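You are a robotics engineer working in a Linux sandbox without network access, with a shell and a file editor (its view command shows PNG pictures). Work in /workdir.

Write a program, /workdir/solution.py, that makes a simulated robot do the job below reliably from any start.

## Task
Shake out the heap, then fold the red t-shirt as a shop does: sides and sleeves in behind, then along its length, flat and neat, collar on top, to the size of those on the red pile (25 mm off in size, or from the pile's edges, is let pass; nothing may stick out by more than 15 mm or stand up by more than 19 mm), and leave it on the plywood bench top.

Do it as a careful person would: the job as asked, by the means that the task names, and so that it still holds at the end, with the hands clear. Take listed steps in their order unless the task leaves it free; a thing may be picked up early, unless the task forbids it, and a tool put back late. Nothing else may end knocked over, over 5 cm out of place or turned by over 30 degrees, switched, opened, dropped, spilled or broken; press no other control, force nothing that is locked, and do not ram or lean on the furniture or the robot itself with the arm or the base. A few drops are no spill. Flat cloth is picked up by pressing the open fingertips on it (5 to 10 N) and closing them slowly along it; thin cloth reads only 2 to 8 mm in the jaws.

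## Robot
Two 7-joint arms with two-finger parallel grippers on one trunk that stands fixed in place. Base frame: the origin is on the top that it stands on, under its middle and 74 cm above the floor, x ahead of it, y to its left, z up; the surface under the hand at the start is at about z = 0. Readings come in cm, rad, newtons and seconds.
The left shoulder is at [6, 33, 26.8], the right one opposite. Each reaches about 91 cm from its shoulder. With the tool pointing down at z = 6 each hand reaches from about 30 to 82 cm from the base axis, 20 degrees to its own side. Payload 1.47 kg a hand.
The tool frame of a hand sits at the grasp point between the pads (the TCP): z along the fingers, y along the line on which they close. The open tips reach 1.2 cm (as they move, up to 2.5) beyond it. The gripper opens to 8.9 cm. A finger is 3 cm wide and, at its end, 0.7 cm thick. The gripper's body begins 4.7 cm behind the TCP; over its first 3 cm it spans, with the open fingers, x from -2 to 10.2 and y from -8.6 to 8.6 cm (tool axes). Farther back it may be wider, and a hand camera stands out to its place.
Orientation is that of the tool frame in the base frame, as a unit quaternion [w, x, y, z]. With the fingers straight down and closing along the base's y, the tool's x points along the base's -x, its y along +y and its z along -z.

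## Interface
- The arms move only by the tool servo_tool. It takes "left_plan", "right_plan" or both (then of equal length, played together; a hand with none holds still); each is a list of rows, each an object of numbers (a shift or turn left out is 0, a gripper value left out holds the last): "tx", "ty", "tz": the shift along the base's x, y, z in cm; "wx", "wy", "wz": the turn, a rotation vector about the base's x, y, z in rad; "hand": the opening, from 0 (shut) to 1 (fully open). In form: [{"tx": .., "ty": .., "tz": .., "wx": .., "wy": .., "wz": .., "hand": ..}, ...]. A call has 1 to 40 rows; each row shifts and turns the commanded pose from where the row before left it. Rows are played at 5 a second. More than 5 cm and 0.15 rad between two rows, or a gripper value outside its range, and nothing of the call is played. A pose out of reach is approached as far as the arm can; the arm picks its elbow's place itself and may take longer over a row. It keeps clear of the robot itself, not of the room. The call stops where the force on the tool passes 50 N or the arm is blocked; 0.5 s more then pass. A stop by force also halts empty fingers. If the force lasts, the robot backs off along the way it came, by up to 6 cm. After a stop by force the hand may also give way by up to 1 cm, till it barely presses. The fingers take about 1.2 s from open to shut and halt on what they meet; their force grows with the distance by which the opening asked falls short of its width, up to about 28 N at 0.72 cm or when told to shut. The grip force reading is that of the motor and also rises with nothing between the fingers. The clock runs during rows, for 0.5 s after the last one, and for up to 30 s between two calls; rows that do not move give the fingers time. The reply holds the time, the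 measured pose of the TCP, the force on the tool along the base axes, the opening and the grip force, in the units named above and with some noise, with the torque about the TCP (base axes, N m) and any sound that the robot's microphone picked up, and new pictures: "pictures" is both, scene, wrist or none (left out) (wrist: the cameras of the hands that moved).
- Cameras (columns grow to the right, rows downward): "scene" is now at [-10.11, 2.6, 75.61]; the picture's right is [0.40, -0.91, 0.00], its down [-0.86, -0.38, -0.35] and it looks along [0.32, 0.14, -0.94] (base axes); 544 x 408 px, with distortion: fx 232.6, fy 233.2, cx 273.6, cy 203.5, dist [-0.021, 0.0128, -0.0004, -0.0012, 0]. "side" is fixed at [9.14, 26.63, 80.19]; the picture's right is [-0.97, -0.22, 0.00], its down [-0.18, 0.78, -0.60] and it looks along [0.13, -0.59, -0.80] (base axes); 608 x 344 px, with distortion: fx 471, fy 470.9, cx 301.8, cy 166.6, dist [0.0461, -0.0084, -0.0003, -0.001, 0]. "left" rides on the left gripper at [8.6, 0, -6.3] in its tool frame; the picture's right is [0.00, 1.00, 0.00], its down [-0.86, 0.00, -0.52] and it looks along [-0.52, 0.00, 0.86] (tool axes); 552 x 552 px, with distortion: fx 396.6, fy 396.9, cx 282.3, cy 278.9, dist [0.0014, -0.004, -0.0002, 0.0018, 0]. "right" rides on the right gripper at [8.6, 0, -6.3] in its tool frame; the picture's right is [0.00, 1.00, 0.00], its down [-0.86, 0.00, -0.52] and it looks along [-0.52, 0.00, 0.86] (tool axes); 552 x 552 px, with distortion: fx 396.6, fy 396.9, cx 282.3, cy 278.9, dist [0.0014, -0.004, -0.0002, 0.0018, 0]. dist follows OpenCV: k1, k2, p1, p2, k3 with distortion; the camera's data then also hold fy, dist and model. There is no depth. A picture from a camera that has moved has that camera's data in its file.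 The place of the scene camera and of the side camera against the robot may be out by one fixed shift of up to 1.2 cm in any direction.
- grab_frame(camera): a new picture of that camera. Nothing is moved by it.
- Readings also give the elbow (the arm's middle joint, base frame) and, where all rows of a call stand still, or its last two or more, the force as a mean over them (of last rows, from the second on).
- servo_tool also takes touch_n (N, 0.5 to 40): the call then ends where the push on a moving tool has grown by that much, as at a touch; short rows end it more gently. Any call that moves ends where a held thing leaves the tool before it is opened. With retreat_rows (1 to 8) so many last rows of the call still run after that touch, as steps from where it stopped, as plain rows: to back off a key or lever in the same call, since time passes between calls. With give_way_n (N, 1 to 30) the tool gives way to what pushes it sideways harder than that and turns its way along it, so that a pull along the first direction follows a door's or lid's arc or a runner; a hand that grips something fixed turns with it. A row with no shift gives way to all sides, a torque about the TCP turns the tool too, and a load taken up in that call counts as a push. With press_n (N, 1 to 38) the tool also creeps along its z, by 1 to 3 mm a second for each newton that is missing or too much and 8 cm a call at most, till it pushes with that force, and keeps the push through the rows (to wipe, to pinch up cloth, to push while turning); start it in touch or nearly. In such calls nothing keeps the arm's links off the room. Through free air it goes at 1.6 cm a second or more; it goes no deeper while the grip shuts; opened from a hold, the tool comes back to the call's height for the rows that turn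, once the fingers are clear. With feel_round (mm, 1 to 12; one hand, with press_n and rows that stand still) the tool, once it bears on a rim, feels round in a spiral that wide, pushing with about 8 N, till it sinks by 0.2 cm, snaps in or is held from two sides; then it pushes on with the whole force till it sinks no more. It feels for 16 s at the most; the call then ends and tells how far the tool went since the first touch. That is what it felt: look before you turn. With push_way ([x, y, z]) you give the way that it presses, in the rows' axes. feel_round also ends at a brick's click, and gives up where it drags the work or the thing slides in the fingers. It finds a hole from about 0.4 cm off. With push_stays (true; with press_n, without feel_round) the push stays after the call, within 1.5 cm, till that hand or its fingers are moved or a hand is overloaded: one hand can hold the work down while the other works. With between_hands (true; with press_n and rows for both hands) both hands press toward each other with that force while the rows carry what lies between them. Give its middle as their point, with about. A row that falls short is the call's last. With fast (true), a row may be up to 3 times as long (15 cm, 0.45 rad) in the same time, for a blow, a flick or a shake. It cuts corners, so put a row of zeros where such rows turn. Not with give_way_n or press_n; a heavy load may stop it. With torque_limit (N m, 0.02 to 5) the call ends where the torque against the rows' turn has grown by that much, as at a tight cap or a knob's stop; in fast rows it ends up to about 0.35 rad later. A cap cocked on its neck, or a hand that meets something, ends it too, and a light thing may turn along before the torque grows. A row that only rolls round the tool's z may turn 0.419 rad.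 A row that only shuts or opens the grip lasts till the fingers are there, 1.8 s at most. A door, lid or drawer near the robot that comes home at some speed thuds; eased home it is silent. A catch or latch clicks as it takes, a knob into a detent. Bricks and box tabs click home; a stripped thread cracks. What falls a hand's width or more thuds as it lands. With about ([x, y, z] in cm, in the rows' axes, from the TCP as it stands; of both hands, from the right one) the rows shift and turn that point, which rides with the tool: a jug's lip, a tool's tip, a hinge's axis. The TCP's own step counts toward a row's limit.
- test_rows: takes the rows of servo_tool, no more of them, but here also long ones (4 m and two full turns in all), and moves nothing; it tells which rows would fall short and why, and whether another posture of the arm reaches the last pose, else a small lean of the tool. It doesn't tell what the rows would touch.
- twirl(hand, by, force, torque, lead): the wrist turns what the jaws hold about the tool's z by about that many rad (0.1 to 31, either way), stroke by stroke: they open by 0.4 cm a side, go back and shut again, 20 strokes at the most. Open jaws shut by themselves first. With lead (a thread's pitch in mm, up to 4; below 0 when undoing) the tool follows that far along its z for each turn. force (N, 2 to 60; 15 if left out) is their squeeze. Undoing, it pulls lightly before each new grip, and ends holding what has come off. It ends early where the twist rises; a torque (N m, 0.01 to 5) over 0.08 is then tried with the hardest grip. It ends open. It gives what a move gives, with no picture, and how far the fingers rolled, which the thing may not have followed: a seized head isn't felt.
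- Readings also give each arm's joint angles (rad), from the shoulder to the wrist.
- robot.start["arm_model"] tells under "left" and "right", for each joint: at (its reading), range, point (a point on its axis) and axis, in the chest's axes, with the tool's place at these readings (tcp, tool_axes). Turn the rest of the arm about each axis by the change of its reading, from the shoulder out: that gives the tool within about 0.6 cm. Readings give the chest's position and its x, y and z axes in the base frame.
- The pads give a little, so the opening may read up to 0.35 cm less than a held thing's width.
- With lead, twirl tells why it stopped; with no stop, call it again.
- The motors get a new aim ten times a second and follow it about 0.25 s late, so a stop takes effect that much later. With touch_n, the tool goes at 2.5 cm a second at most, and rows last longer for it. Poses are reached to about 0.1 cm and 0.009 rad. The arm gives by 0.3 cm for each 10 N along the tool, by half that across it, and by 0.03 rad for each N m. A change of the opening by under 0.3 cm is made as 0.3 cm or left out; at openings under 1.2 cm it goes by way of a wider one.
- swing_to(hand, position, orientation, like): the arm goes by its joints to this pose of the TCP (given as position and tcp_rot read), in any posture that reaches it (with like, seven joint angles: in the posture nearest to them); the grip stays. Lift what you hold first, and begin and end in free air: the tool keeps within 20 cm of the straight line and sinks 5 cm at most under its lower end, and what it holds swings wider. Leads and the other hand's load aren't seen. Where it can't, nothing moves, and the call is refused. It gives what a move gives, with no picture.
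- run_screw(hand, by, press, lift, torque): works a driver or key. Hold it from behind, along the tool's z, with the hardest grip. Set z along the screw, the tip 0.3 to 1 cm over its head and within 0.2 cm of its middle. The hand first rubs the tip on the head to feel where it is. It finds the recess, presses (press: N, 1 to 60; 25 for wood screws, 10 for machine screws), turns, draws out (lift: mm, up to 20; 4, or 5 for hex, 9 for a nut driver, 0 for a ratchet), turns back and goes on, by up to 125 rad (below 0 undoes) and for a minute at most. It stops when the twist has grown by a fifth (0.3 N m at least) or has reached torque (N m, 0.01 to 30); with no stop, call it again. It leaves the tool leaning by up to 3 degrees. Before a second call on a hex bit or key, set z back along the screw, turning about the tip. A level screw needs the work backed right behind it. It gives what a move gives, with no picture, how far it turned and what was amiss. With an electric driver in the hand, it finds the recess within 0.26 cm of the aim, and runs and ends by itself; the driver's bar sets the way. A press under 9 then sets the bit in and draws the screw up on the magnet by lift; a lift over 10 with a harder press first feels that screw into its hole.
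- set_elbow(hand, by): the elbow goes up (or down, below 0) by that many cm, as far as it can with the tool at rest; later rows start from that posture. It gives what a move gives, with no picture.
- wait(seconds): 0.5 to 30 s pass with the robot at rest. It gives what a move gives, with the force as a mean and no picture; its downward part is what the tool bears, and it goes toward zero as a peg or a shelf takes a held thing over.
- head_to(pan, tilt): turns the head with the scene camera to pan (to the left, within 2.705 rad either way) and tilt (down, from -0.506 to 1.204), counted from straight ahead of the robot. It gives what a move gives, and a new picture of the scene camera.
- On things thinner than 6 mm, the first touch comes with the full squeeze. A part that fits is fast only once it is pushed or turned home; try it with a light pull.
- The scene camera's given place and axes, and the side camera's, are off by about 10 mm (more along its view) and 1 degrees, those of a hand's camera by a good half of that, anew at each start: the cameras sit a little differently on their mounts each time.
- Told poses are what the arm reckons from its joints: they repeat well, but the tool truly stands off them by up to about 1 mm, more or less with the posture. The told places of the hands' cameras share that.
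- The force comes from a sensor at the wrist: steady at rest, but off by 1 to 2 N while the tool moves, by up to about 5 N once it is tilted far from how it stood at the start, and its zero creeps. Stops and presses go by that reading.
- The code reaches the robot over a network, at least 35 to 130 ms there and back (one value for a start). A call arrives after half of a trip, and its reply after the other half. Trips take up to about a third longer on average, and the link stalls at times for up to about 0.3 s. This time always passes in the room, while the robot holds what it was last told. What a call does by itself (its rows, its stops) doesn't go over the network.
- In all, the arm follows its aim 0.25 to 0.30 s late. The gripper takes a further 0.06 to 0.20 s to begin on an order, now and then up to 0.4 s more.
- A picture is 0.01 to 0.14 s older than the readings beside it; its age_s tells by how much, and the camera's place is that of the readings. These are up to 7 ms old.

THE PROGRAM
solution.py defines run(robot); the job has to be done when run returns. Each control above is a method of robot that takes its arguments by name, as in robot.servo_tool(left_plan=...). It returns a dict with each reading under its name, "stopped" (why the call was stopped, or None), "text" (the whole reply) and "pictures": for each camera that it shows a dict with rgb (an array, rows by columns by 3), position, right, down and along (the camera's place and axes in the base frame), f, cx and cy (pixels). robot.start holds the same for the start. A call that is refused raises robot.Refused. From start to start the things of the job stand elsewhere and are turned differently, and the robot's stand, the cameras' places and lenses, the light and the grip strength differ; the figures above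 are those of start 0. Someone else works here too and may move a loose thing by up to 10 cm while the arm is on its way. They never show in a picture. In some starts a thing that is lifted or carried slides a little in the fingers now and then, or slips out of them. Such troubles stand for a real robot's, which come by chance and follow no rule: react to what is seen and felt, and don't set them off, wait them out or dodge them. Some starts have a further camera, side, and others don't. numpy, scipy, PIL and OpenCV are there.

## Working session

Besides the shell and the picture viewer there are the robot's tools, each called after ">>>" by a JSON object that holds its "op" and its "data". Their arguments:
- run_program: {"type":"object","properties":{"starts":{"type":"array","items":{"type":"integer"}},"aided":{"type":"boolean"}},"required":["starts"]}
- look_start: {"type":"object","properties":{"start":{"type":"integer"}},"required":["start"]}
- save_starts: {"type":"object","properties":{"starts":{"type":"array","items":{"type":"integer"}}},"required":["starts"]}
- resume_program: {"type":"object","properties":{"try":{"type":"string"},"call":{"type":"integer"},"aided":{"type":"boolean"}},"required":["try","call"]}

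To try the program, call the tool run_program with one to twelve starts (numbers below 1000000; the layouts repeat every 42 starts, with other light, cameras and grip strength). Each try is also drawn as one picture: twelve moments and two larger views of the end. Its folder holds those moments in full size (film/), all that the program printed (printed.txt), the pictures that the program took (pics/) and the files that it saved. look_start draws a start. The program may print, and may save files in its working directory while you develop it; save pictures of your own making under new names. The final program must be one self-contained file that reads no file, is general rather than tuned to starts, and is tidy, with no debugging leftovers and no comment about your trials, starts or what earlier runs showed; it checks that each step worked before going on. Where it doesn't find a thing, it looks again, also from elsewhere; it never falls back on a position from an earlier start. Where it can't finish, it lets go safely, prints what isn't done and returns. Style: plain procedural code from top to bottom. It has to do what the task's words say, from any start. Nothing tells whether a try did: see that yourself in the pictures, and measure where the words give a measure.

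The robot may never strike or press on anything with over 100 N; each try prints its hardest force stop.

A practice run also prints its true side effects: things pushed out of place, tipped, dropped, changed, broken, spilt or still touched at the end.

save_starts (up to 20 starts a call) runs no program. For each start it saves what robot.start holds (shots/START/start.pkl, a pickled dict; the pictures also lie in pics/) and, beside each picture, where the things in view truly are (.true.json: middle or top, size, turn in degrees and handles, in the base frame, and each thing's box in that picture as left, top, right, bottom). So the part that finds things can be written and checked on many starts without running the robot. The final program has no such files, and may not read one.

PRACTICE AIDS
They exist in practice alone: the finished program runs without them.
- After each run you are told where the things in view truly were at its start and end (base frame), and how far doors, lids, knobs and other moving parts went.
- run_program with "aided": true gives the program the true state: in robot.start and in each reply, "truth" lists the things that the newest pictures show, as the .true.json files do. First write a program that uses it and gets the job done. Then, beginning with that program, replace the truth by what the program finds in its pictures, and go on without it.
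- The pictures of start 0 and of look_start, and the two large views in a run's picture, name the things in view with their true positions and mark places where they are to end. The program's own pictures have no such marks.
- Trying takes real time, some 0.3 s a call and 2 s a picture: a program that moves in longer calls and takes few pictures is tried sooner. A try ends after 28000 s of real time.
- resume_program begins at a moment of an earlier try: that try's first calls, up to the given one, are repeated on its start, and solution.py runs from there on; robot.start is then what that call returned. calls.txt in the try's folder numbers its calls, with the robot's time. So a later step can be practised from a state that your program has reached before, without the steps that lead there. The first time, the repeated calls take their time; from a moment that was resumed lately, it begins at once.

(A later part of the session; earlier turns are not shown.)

View /workdir/dev/t.png

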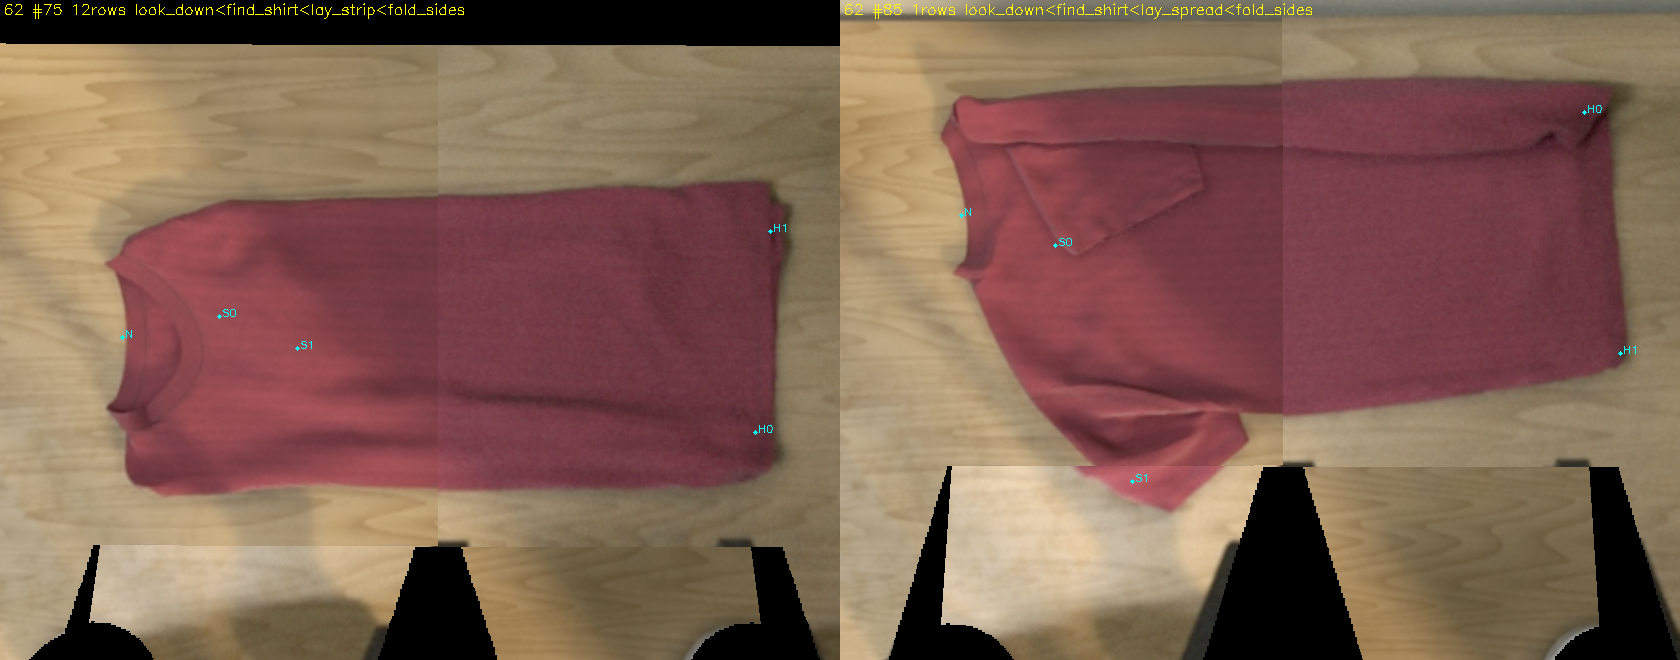

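```bash
cd /workdir; wc -l dev/p/*; cat dev/p/0_head.py dev/p/1_arms.py
```

```text
   53 dev/p/0_head.py
  297 dev/p/1_arms.py
  123 dev/p/2_eyes.py
  202 dev/p/3_survey.py
  243 dev/p/4_shirt.py
  369 dev/p/5_cloth.py
   72 dev/p/6_main.py
 1359 total
"""Shake out the red t-shirt and fold it to the size of the shirts on the red pile.

Lengths are in cm, places in the base frame.
"""
from itertools import combinations, product

import cv2
import numpy as np
from scipy.spatial.transform import Rotation

HANDS = ("left", "right")
SIDE = {"left": 1, "right": -1}
OTHER = {"left": "right", "right": "left"}
UP = np.array([0.0, 0.0, 1.0])
FULL_OPENING = 8.88
LENGTH = 68.7    # of the t-shirt
NEAREST = 22.0   # how close to the trunk the hands can hold it up
NEAR = 26.0      # how close to the trunk they can pinch it
TAPER = 2.0      # how much narrower the hem's half is folded, so that it stays hidden
PATIENCE = 900   # seconds after which the work is not begun anew

NOW = {}    # the robot's latest readings
ROOM = {}   # what is known of the bench and the things on it


class Mishap(Exception):
    """A step did not work; the text says how."""


def unit(v):
    return v / (np.linalg.norm(v, axis=-1, keepdims=True) + 1e-9)


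def dot(a, b):
    return (a * b).sum(-1)


def over(v):
    return np.maximum(v, 0.0)


def angle(a, b):
    return np.degrees(np.arccos(np.clip(dot(unit(np.asarray(a, float)), unit(np.asarray(b, float))), -1, 1)))


def between(value, limits, margin):
    """The value nearest to the given one that keeps a margin from both limits, or else their middle."""
    return float(np.clip(value, min(limits[0] + margin, np.mean(limits)), max(limits[1] - margin, np.mean(limits))))


def at_height(p, z):
    return np.array([p[0], p[1], z], float)


# ---------------------------------------------------------------- choosing poses

def tool_axes(yaw, tilt, roll):
    """The fingers lean by tilt toward the heading yaw; at roll 0 the camera is on that side."""
    angles = np.stack(np.broadcast_arrays(yaw, 180.0 - tilt, roll + 180.0), -1).reshape(-1, 3)
    return Rotation.from_euler("ZYZ", angles, degrees=True).as_matrix()


AXES = np.concatenate([tool_axes(np.arange(0, 360, 10), 0, 0),
                       tool_axes(*np.meshgrid(np.arange(0, 360, 15), np.r_[20, 13:105:13], np.arange(0, 360, 30)))])
CAMERA_SIDE, JAW_LINE, FINGERS = AXES[:, :, 0], AXES[:, :, 1], AXES[:, :, 2]
HAND_BALLS = np.array([[0, 0, -24.6], [0, 0, -18], [0, 0, -12], [-6, 0, -11], [10, 0, -8], [0, 5.3, -6], [0, -5.3, -6], [0, 0, -0.5]])
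BALL_RADII = np.array([7.0, 7.5, 9.5, 7.5, 6.5, 6.0, 5.5, 5.0, 5.0, 3.0, 3.5, 3.3, 3.3, 1.5])


def shoulder_of(hand):
    return np.array([6.0, 33.0 * SIDE[hand], 26.8])


def arm_balls(hand, elbow, wrist, p, R):
    """The middles of balls that cover an arm, from the shoulder to the fingers."""
    upper = [shoulder_of(hand) + t * (elbow - shoulder_of(hand)) for t in (0.3, 0.65, 1)]
    lower = [elbow + t * (wrist - elbow) for t in (0.35, 0.7, 1)]
    return np.concatenate([np.stack(upper + lower, -2), p[..., None, :] + HAND_BALLS @ np.swapaxes(R, -1, -2)], -2)


def into_walls(balls):
    radii = BALL_RADII[:, None]
    return (over(ROOM["low"] + radii - balls) + over(balls + radii - ROOM["high"])).max((-1, -2))


def into_things(balls):
    return sum(over(BALL_RADII - np.linalg.norm(over(low - balls) + over(balls - high), axis=-1))[..., 3:].max(-1)
               for low, high in ROOM["boxes"].values())


def into_each_other(balls, others):
    squares = dot(balls, balls)[..., None] - 2 * balls @ np.swapaxes(others, -1, -2) + dot(others, others)[..., None, :]
    gaps = np.sqrt(over(squares)) - BALL_RADII[:, None] - BALL_RADII
    return over(2.0 - gaps.min((-1, -2)))


def posture(hand, p, R):
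    """For tool poses, with the elbow up: the arm's balls, the span from shoulder to wrist and the joint angles."""
    upper_arm, forearm = 29.77, 35.12
    along = R[..., 2]
    reach = p - 24.65 * along - shoulder_of(hand)
    fore, offset = unit(p - shoulder_of(hand)) - 0.5 * UP, 0.0
    for _ in range(8):
        offset = unit(offset + 2.0 * unit(fore - dot(fore, along)[..., None] * along))
        wrist = reach - 7.6 * offset
        span = np.linalg.norm(wrist, axis=-1)
        out = unit(wrist * [1, 1, 0])
        s = np.clip(span, 8.0, upper_arm + forearm - 0.04)
        rise = np.arcsin(wrist[..., 2] / span) + np.arccos((upper_arm ** 2 + s * s - forearm ** 2) / (2 * upper_arm * s))
        pitch = rise - np.arccos((s * s - upper_arm ** 2 - forearm ** 2) / (2 * upper_arm * forearm)) - 0.2225
        fore = np.cos(pitch)[..., None] * out + np.sin(pitch)[..., None] * UP
    elbow = upper_arm * (np.cos(rise)[..., None] * out + np.sin(rise)[..., None] * UP)
    hinge, across = np.cross(along, offset), np.cross(out, UP)
    sense = -SIDE[hand]
    joints = np.stack([sense * np.arctan2(out[..., 1], out[..., 0]), 1.3935 - rise, 0 * rise, rise - pitch + 0.1775,
                       sense * np.arctan2(dot(np.cross(across, hinge), fore), dot(across, hinge)),
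                       np.arccos(np.clip(dot(fore, along), -1, 1)),
                       sense * np.arctan2(dot(np.cross(offset, R[..., 0]), along), dot(offset, R[..., 0]))], -1)
    return arm_balls(hand, shoulder_of(hand) + elbow, shoulder_of(hand) + wrist, p, R), span, joints


def strain(hand, p, R):
    """How far tool poses go beyond the arm's easy range or into the room and its things; with their balls and joint angles."""
    balls, span, joints = posture(hand, p, R)
    cost = 4 * into_walls(balls) + into_things(balls) + 0.1 * over(span - 57.0) + 2 * over(span - 62.5) + over(21.0 - span)
    elbow = balls[..., 2, :2]
    cost += 0.3 * over(-3.0 - elbow[..., 0]) + (over(ROOM["low"][:2] + 15.0 - elbow) + over(elbow + 14.0 - ROOM["high"][:2])).sum(-1)
    cost += 0.2 * over(24.0 - np.linalg.norm((balls[..., 5, :] - shoulder_of(hand))[..., :2], axis=-1))
    cost += 10 * (over(abs(joints[..., [0, 4, 6]]) - [2.2, 2.0, 2.5]).sum(-1) + over(abs(joints[..., 5] - 1.45) - 0.9))
    return cost, balls, joints


def options_at(hand, point, dislike, offset, count):
    """The best poses that bring the tool's point offset to point. dislike rates each of AXES, in degrees."""
    allowed = dislike < dislike.min() + 90
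    R = AXES[allowed]
    p = np.asarray(point, float) - R @ np.asarray(offset, float)
    cost, balls, joints = strain(hand, p, R)
    cost = dislike[allowed] + 25 * cost + 3 * abs(joints[:, 6])
    best = np.argsort(cost)[:count]
    return {"p": p[best], "R": R[best], "cost": cost[best], "balls": balls[best], "joints": joints[best]}


def easiest_way(hand, stations, others, effort):
    """Which of the options to take at each station, for little strain and little joint travel, clear of the other arm."""
    before, total, links = posture(hand, *pose(hand))[2][None], np.zeros(1), []
    before[0, 6] = NOW[hand + "_joint angles"][6]
    for station, other in zip(stations, others):
        joints = station["joints"]
        costs = total + effort * (dot(joints, joints)[:, None] - 2 * joints @ before.T + dot(before, before))
        links.append(costs.argmin(1))
        before, total = joints, costs.min(1) + station["cost"] + (0 if other is None else 25 * into_each_other(station["balls"], other))
    picks = [total.argmin()]
    for link in links[:0:-1]:
        picks.insert(0, link[picks[0]])
    return picks


def choose_poses(ways, dislikes, offset=(0, 0, 0), effort=3.0):
    """Legs that lead a point of each tool through the points of its way. dislikes holds, by hand, a rating for each point."""
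    stations = {hand: [options_at(hand, *at, offset, 300) for at in zip(ways[hand], dislikes[hand])] for hand in ways}
    count = len(next(iter(ways.values())))
    balls = {hand: [None if hand in ways else posture(hand, *pose(hand))[0]] * count for hand in HANDS}
    legs = [{} for _ in range(count)]
    for hand in (list(ways) * 2)[:2 * len(ways) - 1]:
        for k, pick in enumerate(easiest_way(hand, stations[hand], balls[OTHER[hand]], effort)):
            legs[k][hand], balls[hand][k] = (stations[hand][k]["p"][pick], stations[hand][k]["R"][pick]), stations[hand][k]["balls"][pick]
    return legs


def choose_pose(hand, point, dislike, offset=(0, 0, 0)):
    station = options_at(hand, point, dislike, offset, 100)
    pick = easiest_way(hand, [station], [None], 3.0)[0]
    return station["p"][pick], station["R"][pick]


def off_line(directions, line):
    return 90 - abs(90 - angle(directions, line))


def easy_pose(hand, point):
    """A pose with the fingers as far down as is easy and the camera on the side away from the shoulder."""
    out = unit((np.asarray(point) - shoulder_of(hand)) * [1, 1, 0])
    return choose_pose(hand, point, 0.5 * angle(FINGERS, -UP) + off_line(JAW_LINE, np.cross(out, UP)))


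def rest_pose(hand):
    return easy_pose(hand, (43.0, 31.0 * SIDE[hand], 34.0))


# ---------------------------------------------------------------- moving

DETOURS = np.array([[0, 0, 0], [6, 0, 0], [13, 0, 0], [-7, 0, 0], [0, 0, 10], [4, 10, 0], [4, -10, 0]], float)


def call(robot, control, **arguments):
    try:
        NOW.update(getattr(robot, control)(**arguments))
    except robot.Refused as refusal:
        raise Mishap(f"{control} was refused: {refusal}")


def pose(hand):
    w, x, y, z = NOW[hand + "_tcp_rot"]
    return np.array(NOW[hand + "_position"], float), Rotation.from_quat([x, y, z, w]).as_matrix()


def shifted(hand, by):
    p, R = pose(hand)
    return p + by, R


def holds(hand):
    return 0.1 < NOW[hand + "_grip_width"] < 2.5 and NOW[hand + "_grasp_force"] > 0.8


def turn_about(axis, angles):
    K = np.cross(np.eye(3), axis)
    return np.eye(3) + np.sin(angles)[..., None, None] * K + (1 - np.cos(angles))[..., None, None] * (K @ K)


def chain(hand, joints):
    """For rows of joint angles: the tool's pose, and a point on each joint's axis and that axis."""
    model = ROOM["arms"][hand]
    R, t = np.eye(3), np.zeros((len(joints), 3)) + NOW["chest position"]
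    points, axes = [], []
    for point, axis, change in zip(np.array(model["point"]), unit(np.array(model["axis"])), (joints - model["at"]).T):
        points.append(t + R @ point)
        R = R @ turn_about(axis, change)
        axes.append(R @ axis)
        t = points[-1] - R @ point
    return t + R @ np.array(model["tcp"]), R @ np.transpose(model["tool_axes"]), np.stack(points, 1), np.stack(axes, 1)


def rehearse(hand, joints, p, R):
    """Follow paths as the arm's servo does. Gives, along each, the joint angles, the balls and the shortfall."""
    joints = np.tile(joints, (len(p), 1))
    low, high = np.transpose(ROOM["arms"][hand]["range"])
    trace = []
    for k in range(p.shape[1]):
        for _ in range(2):
            tcp, axes_now, points, axes = chain(hand, joints)
            error = np.c_[p[:, k] - tcp, 15 * np.cross(axes_now, R[:, k], axis=1).sum(-1)]
            J = np.concatenate([np.cross(axes, tcp[:, None] - points), 30 * axes], -1)
            step = J @ np.linalg.solve(J.swapaxes(1, 2) @ J + np.eye(6), error[..., None])
            joints = np.clip(joints + np.clip(step[..., 0], -0.4, 0.4), low + 0.1, high - 0.03)
        trace.append((joints, arm_balls(hand, points[:, 3], points[:, 5], p[:, k], R[:, k]), np.linalg.norm(error, axis=1)))
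    return [np.stack(item, 1) for item in zip(*trace)]


def route(start, goal, detour, long_way, n):
    """n + 1 poses from start to goal, bent aside by detour, the tool rolling the short or the long way round."""
    t = np.linspace(0, 1, n + 1)
    p = start[0] + np.outer(t, goal[0] - start[0]) + np.outer(4 * t * (1 - t), detour)
    fingers = start[1][:, 2], goal[1][:, 2]
    leaning = turn_about(unit(np.cross(*fingers)), t * np.radians(angle(*fingers))) @ start[1]
    rest = leaning[-1].T @ goal[1]
    roll = np.arctan2(rest[1, 0], rest[0, 0])
    return p, leaning @ turn_about(UP, t * (roll - long_way * np.copysign(2 * np.pi, roll)))


def row_count(way, step):
    p, R = way
    turn = np.sqrt(((R[1:] - R[:-1]) ** 2).sum((1, 2)) / 2).max() * (len(p) - 1)
    return int(np.ceil(max(np.linalg.norm(np.diff(p, axis=0), axis=1).max() * (len(p) - 1) / step, turn / 0.33, 0.01) - 1e-6))


def plan_leg(at, joints, leg):
    """The rows of one leg for both hands, as far as they keep off the walls, and whether that is all the way.

    at and joints, the state before the leg, are brought up to date.
    """
    goal = {hand: leg.get(hand, at[hand]) for hand in HANDS}
    ways, traces, costs = {}, {}, {}
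    for hand in HANDS:
        free = hand in leg and "step" not in leg
        rolls = (0, 1) if dot(at[hand][1][:, 0], goal[hand][1][:, 0]) < 0.5 else (0,)
        ways[hand] = [(detour, long_way) for detour in DETOURS[:None if free else 1] for long_way in rolls]
    n = 1 + max(row_count(route(at[hand], goal[hand], *ways[hand][-1], 12), 7.0) for hand in HANDS)
    for hand in HANDS:
        p, R = map(np.array, zip(*[route(at[hand], goal[hand], *way, n) for way in ways[hand]]))
        traces[hand] = _, balls, short = rehearse(hand, joints[hand], p[:, 1:], R[:, 1:])
        trouble = 6 * into_walls(balls) + into_things(balls) + over(short - 1.0) + 0.3 * over(-6.0 - balls[..., 2, 0])
        costs[hand] = trouble.sum(1) + [0.06 * np.linalg.norm(detour) + long_way for detour, long_way in ways[hand]]
    clash = into_each_other(traces["left"][1][:, None], traces["right"][1][None]).sum(-1)
    total = costs["left"][:, None] + costs["right"] + clash
    best = dict(zip(HANDS, np.unravel_index(total.argmin(), total.shape)))
    n = max([leg.get("rows", 1)] + [row_count(route(at[hand], goal[hand], *ways[hand][best[hand]], 12), leg.get("step", 9.0)) for hand in HANDS])
    rows, clear = {}, n
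    for hand in HANDS:
        depth = into_walls(traces[hand][1][best[hand]])
        log_plan(hand, depth, traces[hand][2][best[hand]], traces[hand][1][best[hand]], clash[best['left'], best['right']], ways[hand][best[hand]])  # DEV
        for k in np.flatnonzero((depth[1:] > 0.5) & (np.diff(depth) > 0.05)):
            clear = min(clear, k * n // len(depth))
        if clear < n: log('  ROOMLESS', _sys._getframe(2).f_code.co_name, _sys._getframe(3).f_code.co_name, hand, np.round(at[hand][0]), np.round(goal[hand][0]), depth.round(1), np.round(traces[hand][1][best[hand]][:, 2, 0]), into_walls(posture(hand, *goal[hand])[0]).round(1))  # DEV
        p, R = route(at[hand], goal[hand], *ways[hand][best[hand]], n)
        steps = np.c_[np.diff(p, axis=0), Rotation.from_matrix(R[1:] @ R[:-1].swapaxes(1, 2)).as_rotvec()]
        rows[hand] = [dict(zip(("tx", "ty", "tz", "wx", "wy", "wz"), step)) for step in steps.tolist()]
        if hand in leg.get("open", {}):
            rows[hand][0]["hand"] = float(leg["open"][hand] / FULL_OPENING)
        at[hand], joints[hand] = goal[hand], traces[hand][0][best[hand], -1]
    return {hand: rows[hand][:clear] for hand in HANDS}, bool(clear == n)


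def swing(robot, hand, p, R):
    """Swing an arm to a pose, into the posture with the elbow up and the wrist unwound."""
    x, y, z, w = Rotation.from_matrix(R).as_quat().tolist()
    call(robot, "swing_to", hand=hand, position=p.tolist(), orientation=[w, x, y, z], like=posture(hand, p, R)[2].tolist())


def raise_elbows(robot, slack):
    """Unwind the arms, and bring back up each elbow that has strayed by more than slack."""
    for hand in HANDS:
        if abs(NOW[hand + "_joint angles"][2]) > 1.1 and pose(hand)[0][2] > 20 and not holds(hand):
            swing(robot, hand, *pose(hand))
        sag = posture(hand, *pose(hand))[0][2] - NOW[hand + "_elbow"]
        if np.linalg.norm(sag) > slack and sag[2] > 0.13 * slack:
            call(robot, "set_elbow", hand=hand, by=max(float(sag[2]), 1.0))


def play(robot, plans, pictures, options):
    count = max(map(len, plans.values()))
    for first in range(0, count, 40):
        part = {hand + "_plan": rows[first:first + 40] for hand, rows in plans.items()}
        fast = any(np.linalg.norm([row["tx"], row["ty"], row["tz"]]) > 4.99
                   or np.linalg.norm([row["wx"], row["wy"], row["wz"]]) > 0.149 for rows in part.values() for row in rows)
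        call(robot, "servo_tool", **part, **options, fast=fast, pictures=pictures if first + 40 >= count else "none")
        if NOW["stopped"] and not ("touch_n" in options and "as much as was asked" in NOW["stopped"]):
            raise Mishap("a move " + NOW["stopped"].split(";")[0])


def move(robot, *legs, pictures="none", **options):
    """Play legs one after the other and return the new pictures.

    A leg holds a pose under each moving hand's name. It may hold "open" (the opening, by hand), "rows" (their least
    number) and "step" (cm a row; such a leg is kept straight).
    """
    moving = [hand for hand in HANDS if any(hand in leg or hand in leg.get("open", {}) for leg in legs)]
    for slack in (11.0, 2.0, 2.0, 2.0):
        raise_elbows(robot, slack)
        at = {hand: pose(hand) for hand in HANDS}
        joints = {hand: np.array(NOW[hand + "_joint angles"]) for hand in HANDS}
        plans, clear = {hand: [] for hand in moving}, True
        while legs and clear:
            rows, clear = plan_leg(at, joints, legs[0])
            plans, legs = {hand: plans[hand] + rows[hand] for hand in moving}, legs[clear:]
        play(robot, plans, pictures if clear else "none", options)
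        if clear or plans[moving[0]] and NOW["stopped"]:
            return {name: dict(picture, name=name, readings=dict(NOW, pictures=None)) for name, picture in NOW["pictures"].items()}
    raise Mishap("an arm has no room")
```

```bash
cd /workdir; cat dev/p/4_shirt.py
```

```text
# ---------------------------------------------------------------- reading the lying shirt
# Places on the bench are complex numbers here, x + iy; so are places on the shirt: up from the hem + i * across.

CUT = np.array([0, 24.2j, 40 + 24.3j, 38.2 + 28.8j, 50 + 37j, 62 + 21.4j, 67.2 + 10j, 68.7 + 8.2j, 67.1 + 5.5j, 66.4])   # half the outline
NECK_RIB = np.array([[65.6 + 9j, 63.6 + 8.1j, 61.7 + 6.5j, 60.2 + 4.5j], [65.6 + 6.6j, 64.2 + 5.9j, 62.9 + 4.7j, 62 + 3.2j]])   # on the front only
SLEEVE_SEAM = np.array([[60.5 + 21j, 56 + 20.5j, 50 + 20.8j, 44.5 + 22.3j]])


def flat(p):
    return np.asarray(p)[..., 0] + 1j * np.asarray(p)[..., 1]


def solid(z, height=0.0):
    return np.stack(np.broadcast_arrays(np.real(z), np.imag(z), height), -1).astype(float)


def traced(corners):
    """Points 1 cm apart round a clockwise outline, and the outward direction at each."""
    corners = np.r_[corners, corners[0]]
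    along = np.r_[0, np.cumsum(abs(np.diff(corners)))]
    points = np.interp(np.arange(0.5, along[-1]), along, corners)
    ahead = np.roll(points, -1) - np.roll(points, 1)
    return points, 1j * ahead / (abs(ahead) + 1e-9)


OUTLINE, OUTWARD = traced(np.r_[CUT, CUT[-2:0:-1].conj()])
TELLING = np.where(OUTLINE.real > 60, 1.0, np.where(abs(OUTLINE.imag) > 24.2, 0.7, 0.4))   # how much a part tells of the shirt's place


def shirt_in(pictures):
    """The places on the bench that the shirt covers, and its rim as far as that is in view; None if it is not seen."""
    points = grid(np.arange(5.0, ROOM["far"] + 8, 0.25), np.arange(*ROOM["ends"], 0.25), 0.4)
    low, high = ROOM["boxes"]["pile"]
    reds = np.where(((points > low - 1.0) & (points < high + 1.0)).all(-1), np.nan, merged(pictures, red, points))
    parts = blobs(cleaned(reds > 0.45, 3), 1000)
    if not parts:
        return None
    mask, places = parts[0].astype(np.uint8), flat(points)
    columns, rows = max(cv2.findContours(mask, cv2.RETR_EXTERNAL, cv2.CHAIN_APPROX_NONE)[0], key=len)[::-1, 0].T
    rim, outward = traced(cv2.blur(np.c_[places[rows, columns].real, places[rows, columns].imag], (1, 3)) @ [1, 1j])
    cells = (rim - places[0, 0]) / 0.25
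    cells = np.round(cells.real).astype(int), np.round(cells.imag).astype(int)
    seen = cv2.dilate(np.isnan(reds).astype(np.uint8), np.ones((7, 7), np.uint8))[cells] == 0
    disc = cv2.getStructuringElement(cv2.MORPH_ELLIPSE, (41, 41)).astype(np.float32)
    fill = cv2.filter2D(mask.astype(np.float32), -1, disc / disc.sum(), borderType=cv2.BORDER_CONSTANT)[cells]
    if seen.sum() < 20:
        return None
    return {"places": places[parts[0]], "area": mask.sum() / 16, "rim": rim[seen], "outward": outward[seen], "fill": fill[seen],
            "seen": seen.mean(), "pictures": pictures}


def settle(shirt, weights, origin, turn):
    """Shift and turn the weighted parts of the outline onto the rim. Gives the new origin and turn, and how well each point fits."""
    points, outward = OUTLINE[weights > 0], OUTWARD[weights > 0]
    fits = np.zeros(len(OUTLINE))
    for reach in (3.0, 3.0, 2.0, 2.0, 1.5, 1.5):
        placed = origin + turn * points
        gaps = abs(placed[:, None] - shirt["rim"]) + 6 * over(abs(turn * outward[:, None] - shirt["outward"]) - 0.45)
        nearest = gaps.argmin(1)
        fits[weights > 0] = 1 / (1 + (gaps.min(1) / reach) ** 4)
        normal, pivot, trust = shirt["outward"][nearest].conj(), placed.mean(), (weights * fits)[weights > 0]
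        effects = np.c_[normal.real, -normal.imag, (0.05j * (placed - pivot) * normal).real]
        step = np.linalg.solve(effects.T * trust @ effects + 0.3 * np.eye(3), effects.T * trust @ ((shirt["rim"][nearest] - placed) * normal).real)
        origin, turn = pivot + step[0] + 1j * step[1] + (origin - pivot) * np.exp(0.05j * step[2]), turn * np.exp(0.05j * step[2])
    return origin, turn, fits


def placings(shirt):
    """The likeliest ways in which the whole outline may lie along parts of the rim, as origin and turn."""
    pivot = 50.0
    needed = shirt["outward"][:, None] / OUTWARD
    rim, point = np.indices(needed.shape).reshape(2, -1)
    steps = np.round(np.degrees(np.angle(needed.ravel())) / 4).astype(int)
    corner, votes = shirt["rim"].mean() - 60 - 60j, np.zeros(90 * 120 * 120)
    for slant in range(-4, 5):
        step = (steps + slant) % 90
        place = shirt["rim"][rim] - np.exp(1j * np.radians(4 * np.arange(90)))[step] * (OUTLINE[point] - pivot) - corner
        cell = (step * 120 + np.clip(place.real, 0, 119).astype(int)) * 120 + np.clip(place.imag, 0, 119).astype(int)
        votes += np.bincount(cell, TELLING[point], len(votes))
    votes = np.array([cv2.GaussianBlur(layer, (0, 0), 1.0)[3:-3, 3:-3] for layer in votes.reshape(90, 120, 120).astype(np.float32)])
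    found = []
    for _ in range(6):
        step, row, column = np.unravel_index(votes.argmax(), votes.shape)
        turn = np.exp(1j * np.radians(4 * step))
        found.append((corner + row + 3.5 + 1j * (column + 3.5) - pivot * turn, turn))
        votes[np.arange(step - 4, step + 5) % 90, max(row - 9, 0):row + 10, max(column - 9, 0):column + 10] = 0
    return found


def beside_seams(picture, origin, turn, seams, reach, step, gap):
    """How light the cloth is left of seams, on them and right of them, for each shift of the seams up to reach."""
    lines = np.array([np.interp(np.linspace(0, 3, 24), range(4), seam) for seam in seams])
    aside = gap * 1j * np.exp(1j * np.angle(np.gradient(lines, axis=1))).ravel()
    shifts = flat(grid(*[np.arange(-reach, reach + 0.01, step)] * 2, 0)).reshape(-1, 1)
    return [100 * sample(picture, log_colours(picture)[..., 0], solid(origin + turn * (lines.ravel() + shifts + k * aside), 0.4)) for k in (-1, 0, 1)]


def seam_depth(pictures, origin, turn, side):
    """How much darker the cloth is along one sleeve's seam than close beside it, in percent."""
    depths = [0.0]
    for picture in pictures:
        left, on, right = beside_seams(picture, origin, turn, SLEEVE_SEAM.real + 1j * side * SLEEVE_SEAM.imag, 0.9, 0.15, 0.5)
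        depths.append(np.median(np.nan_to_num(np.minimum(left, right) - on, nan=-1.0), axis=1).max())
    return max(depths)


def neck_rib(pictures, origin, turn, side):
    """How much darker the cloth is along both edges of the front's neck rib, on one side, than beside them, in percent."""
    seams, depths = NECK_RIB.real + 1j * side * NECK_RIB.imag, [0.0]
    for picture, twist in product(pictures, np.exp(1j * np.radians([-14, -7, 0, 7, 14]))):
        left, on, right = beside_seams(picture, origin, turn, seams.mean() + (seams - seams.mean()) * twist, 1.6, 0.13, 0.4)
        dips = np.clip(np.nan_to_num((left + right) / 2 - on, nan=-1.0), -4.0, 4.0)
        depths.append(dips.reshape(len(dips), 2, -1).mean(-1).min(1).max())
    return max(depths)


def read_shoulders(shirt):
    """The tips of both shoulders, if they and the collar lie open."""
    finds = []
    for start in placings(shirt):
        origin, turn, whole = settle(shirt, TELLING, *start)
        origin, turn, fits = settle(shirt, 1.0 * (OUTLINE.real > 55), origin, turn)
        worse = min(fits[(side * OUTLINE.imag > 0) & (OUTLINE.real > 61)].mean() for side in (1, -1))
        seam = max(seam_depth(shirt["pictures"], origin, turn, side) for side in (1, -1))
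        finds.append(((whole @ TELLING + 3 * min(seam, 6.0) + 30 * worse) * (worse > 0.6), origin + turn * (62.3 + np.array([20.5j, -20.5j]))))
        DEV.setdefault('finds', []).append((finds[-1][0], (origin, turn), worse, seam))  # DEV
    log('  cuts', [(round(f[0]), round(float(f[2]), 2), round(float(f[3]), 1)) for f in sorted(DEV['finds'][-6:], key=lambda f: -f[0])[:3]])  # DEV
    score, shoulders = max(finds, key=lambda find: find[0])
    return shoulders if score > 90 else None


def read_hem(shirt):
    """The two sharp corners whose straight edge is most like the hem, if there are any."""
    rim, fill = shirt["rim"], shirt["fill"]
    finds = []
    for a, b in combinations(rim[(fill < 0.39) & (fill <= np.where(abs(rim[:, None] - rim) < 8.0, fill, 1.0).min(1))], 2):
        crooked = abs(np.linspace(a, b, 20)[:, None] - rim).min(1).max()
        if 34.0 < abs(a - b) < 52.0 and crooked < 4.0 and min(a.real, b.real) < ROOM["lay_end"] - 14.0:
            finds.append((abs(abs(a - b) - 45.0) + 4 * crooked, (a, b)))
    return min(finds, key=lambda find: find[0], default=(0, None))[1]


def read_spread(shirt, held):
    """Where the near side's fold begins and ends on the shirt that lies across the bench, and whether it lies ready, front up.

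    held is how far to the left its far shoulder was let go.
    """
    side, line = SIDE[ROOM["collar"]], ROOM["size"][1] / 2 + 0.7
    top = (OUTLINE.real > 62.5) & (side * OUTLINE.imag > -9)
    weights = top + 0.15 * ((OUTLINE.real > 55) & (side * OUTLINE.imag > 19))
    highest = shirt["rim"][(side * shirt["rim"].imag).argmax()]
    starts = [(highest + shift - turn * 67.5, turn)
              for turn in 1j * side * np.exp(1j * np.radians([-20, -10, 0, 10, 20])) for shift in np.arange(-12.0, 13.0, 4.0)]
    origin, turn, fits = max((settle(shirt, weights, *start) for start in starts),
                             key=lambda find: find[2] @ weights - 0.8 * min(over(abs((find[0] + 62.0 * find[1]).imag - held) - 4.0), 8.0))
    corner = corner_of(shirt, -0.8 - 1j * side)[0]
    ring = shirt["rim"][abs(abs(shirt["rim"] - corner) - (24.2 - line + TAPER / 2)) < 1.0]
    edge, inward = edge_at(shirt, max(ring, key=lambda place: place.real - side * place.imag, default=corner))
    shoulder, hem = origin + turn * (62.8 + 1j * side * line), edge + 2.0 * inward
    rib = neck_rib(shirt["pictures"], origin, turn, side)
    log('  spread', np.round(origin, 1), np.degrees(np.angle(turn)).round(1), 'fits', fits[top].mean().round(2), 'off', round((origin + 62 * turn).imag - held, 1), 'area', round(shirt['area']), 'hem', np.round([corner, hem, (hem - origin) / turn], 1), 'length', round(abs(shoulder - hem), 1), 'rib', round(float(rib), 1), true_front_up())  # DEV
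    if fits[top].mean() < 0.7 or shirt["area"] < 1950:
        raise Mishap("the shirt does not lie spread out")
    return {"shoulder": shoulder, "hem": hem, "ready": rib > 1.8 and abs(shoulder - hem) > 57.5}


def corner_of(shirt, way):
    """The corner of the lying shirt that is farthest along way, the sharper the better, and the direction from it inward."""
    tip = shirt["rim"][((shirt["rim"] / way).real * abs(way) - 14 * shirt["fill"]).argmax()]
    return edge_at(shirt, tip)


def edge_at(shirt, place):
    """The point of the shirt's rim that is nearest to a place, and the direction from it inward."""
    tip = shirt["rim"][abs(shirt["rim"] - place).argmin()]
    inward = shirt["places"][abs(shirt["places"] - tip) < 6.0].mean() - tip
    return tip, inward / abs(inward)


def creases(pictures, points):
    """How much the shading changes from place to place on a grid of points, in percent; the worst few are left out."""
    changes = []
    for picture in pictures:
        shade = 100 * sample(picture, log_colours(picture)[..., 0], points)
        seen = np.isfinite(shade)
        fine, broad = (cv2.GaussianBlur(np.nan_to_num(shade), (0, 0), blur) / (cv2.GaussianBlur(np.float32(seen), (0, 0), blur) + 1e-6) for blur in (1.5, 7))
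        changes.append(seen * abs(fine - broad))
    return np.percentile(np.max(changes, axis=0), 98)


def measure(shirt):
    """The rectangle of the folded shirt: its middle, the direction of its collar and its size; and how neat it is."""
    along = 1j * SIDE[ROOM["collar"]]
    for _ in range(2):
        rim, outward = shirt["rim"] / along, shirt["outward"] / along
        flanks = [rim[side * outward.imag > 0.9] for side in (1, -1)]
        if min(map(len, flanks)) < 15:
            raise Mishap("the shirt has no straight sides")
        slopes = np.array([np.polyfit(flank.real, flank.imag, 1)[0] for flank in flanks])
        along *= np.exp(1j * slopes.mean())
    rim, outward = shirt["rim"] / along, shirt["outward"] / along
    reaches = [(rim / way).real[(outward / way).real > 0.7] for way in (1, -1, 1j, -1j)]
    if min(map(len, reaches)) < 10:
        raise Mishap("the shirt has no square ends")
    edges = top, bottom, left, right = [np.percentile(reach, share) for reach, share in zip(reaches, (90, 50, 50, 50))]
    beyond = max((rim / way).real.max() - edge for way, edge in zip((1, -1, 1j, -1j), edges))
    middle, collar = along * (top - bottom + 1j * (left - right)) / 2, 1.0 * (OUTLINE.real > 65.5)
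    origin, turn, fits = settle(shirt, collar, middle + along * ((top + bottom) / 2 - 68.2), along)
    face = along * flat(grid(np.arange(2.0 - bottom, top - 12.0, 0.25), np.arange(2.0 - right, left - 2.0, 0.25), 0))
    found = {"middle": middle, "along": along, "length": top + bottom, "width": left + right, "beyond": beyond,
             "collar": fits @ collar / collar.sum(), "rib": min(neck_rib(shirt["pictures"], origin, turn, side) for side in (1, -1)),
             "creases": creases(shirt["pictures"], solid(face, 1.0))}
    log('  measured', {k: np.round(v, 2 if k in ('collar', 'along') else 1).item() for k, v in found.items()}, 'taper', round(float(np.diff(slopes)[0] * -68), 1), 'neck', np.round((origin + turn * 66.4 - middle) / along, 1), 'spreads', [np.round(np.percentile(r, [0, 10, 90, 100]) - np.median(r), 1).tolist() for r in reaches])  # DEV
    return found


def relief(pictures, folded):
    """Places on the folded shirt and its height there: that at which pictures taken a little apart agree on the knit."""
    half = folded["length"] / 2, folded["width"] / 2
    own = flat(grid(*[np.arange(-size - 7.0, size + 7.0, 0.1) for size in half], 0))
    places, heights, agreement = folded["middle"] + folded["along"] * own, np.arange(-1.0, 7.0, 0.15), []
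    shades = [np.log(picture["rgb"].astype(np.float32) @ np.float32([0.7, 0.2, 0.1]) + 4) for picture in pictures]
    knits = [np.clip(cv2.GaussianBlur(shade, (0, 0), 0.7) - cv2.GaussianBlur(shade, (0, 0), 3.5), -0.03, 0.03) for shade in shades]
    for height in heights:
        layers = np.nan_to_num([sample(picture, knit, solid(places, height)) for picture, knit in zip(pictures, knits)])
        shared, each = (cv2.GaussianBlur(power, (0, 0), 8.0)[::5, ::5] for power in (layers.sum(0) ** 2, (layers ** 2).sum(0)))
        agreement.append(shared / (each + 1e-9))
    found = cv2.medianBlur(heights[np.argmax(agreement, 0)].astype(np.float32), 5)
    outside = np.maximum(abs(own.real) - half[0], abs(own.imag) - half[1])[::5, ::5]
    DEV['relief'] = found - np.median(found[outside > 3.0]), outside, np.max(agreement, 0)  # DEV
    return places[::5, ::5][outside < -1.8], found[outside < -1.8] - np.median(found[outside > 3.0])


def faults(folded, length, width, loose):
    """What is amiss with the folded shirt. loose is what may be off in size, and stick out, in cm."""
    checks = {"its length is off": abs(folded["length"] - length) > loose[0],
              "its width is off": abs(folded["width"] - width) > loose[0],
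              "something sticks out": folded["beyond"] > loose[1],
              "its collar does not lie flat on top": folded["collar"] < 0.8 or folded["rib"] < 1.5,
              "it is creased": folded["creases"] > 15.0}
    return ", ".join(fault for fault, found in checks.items() if found)
```

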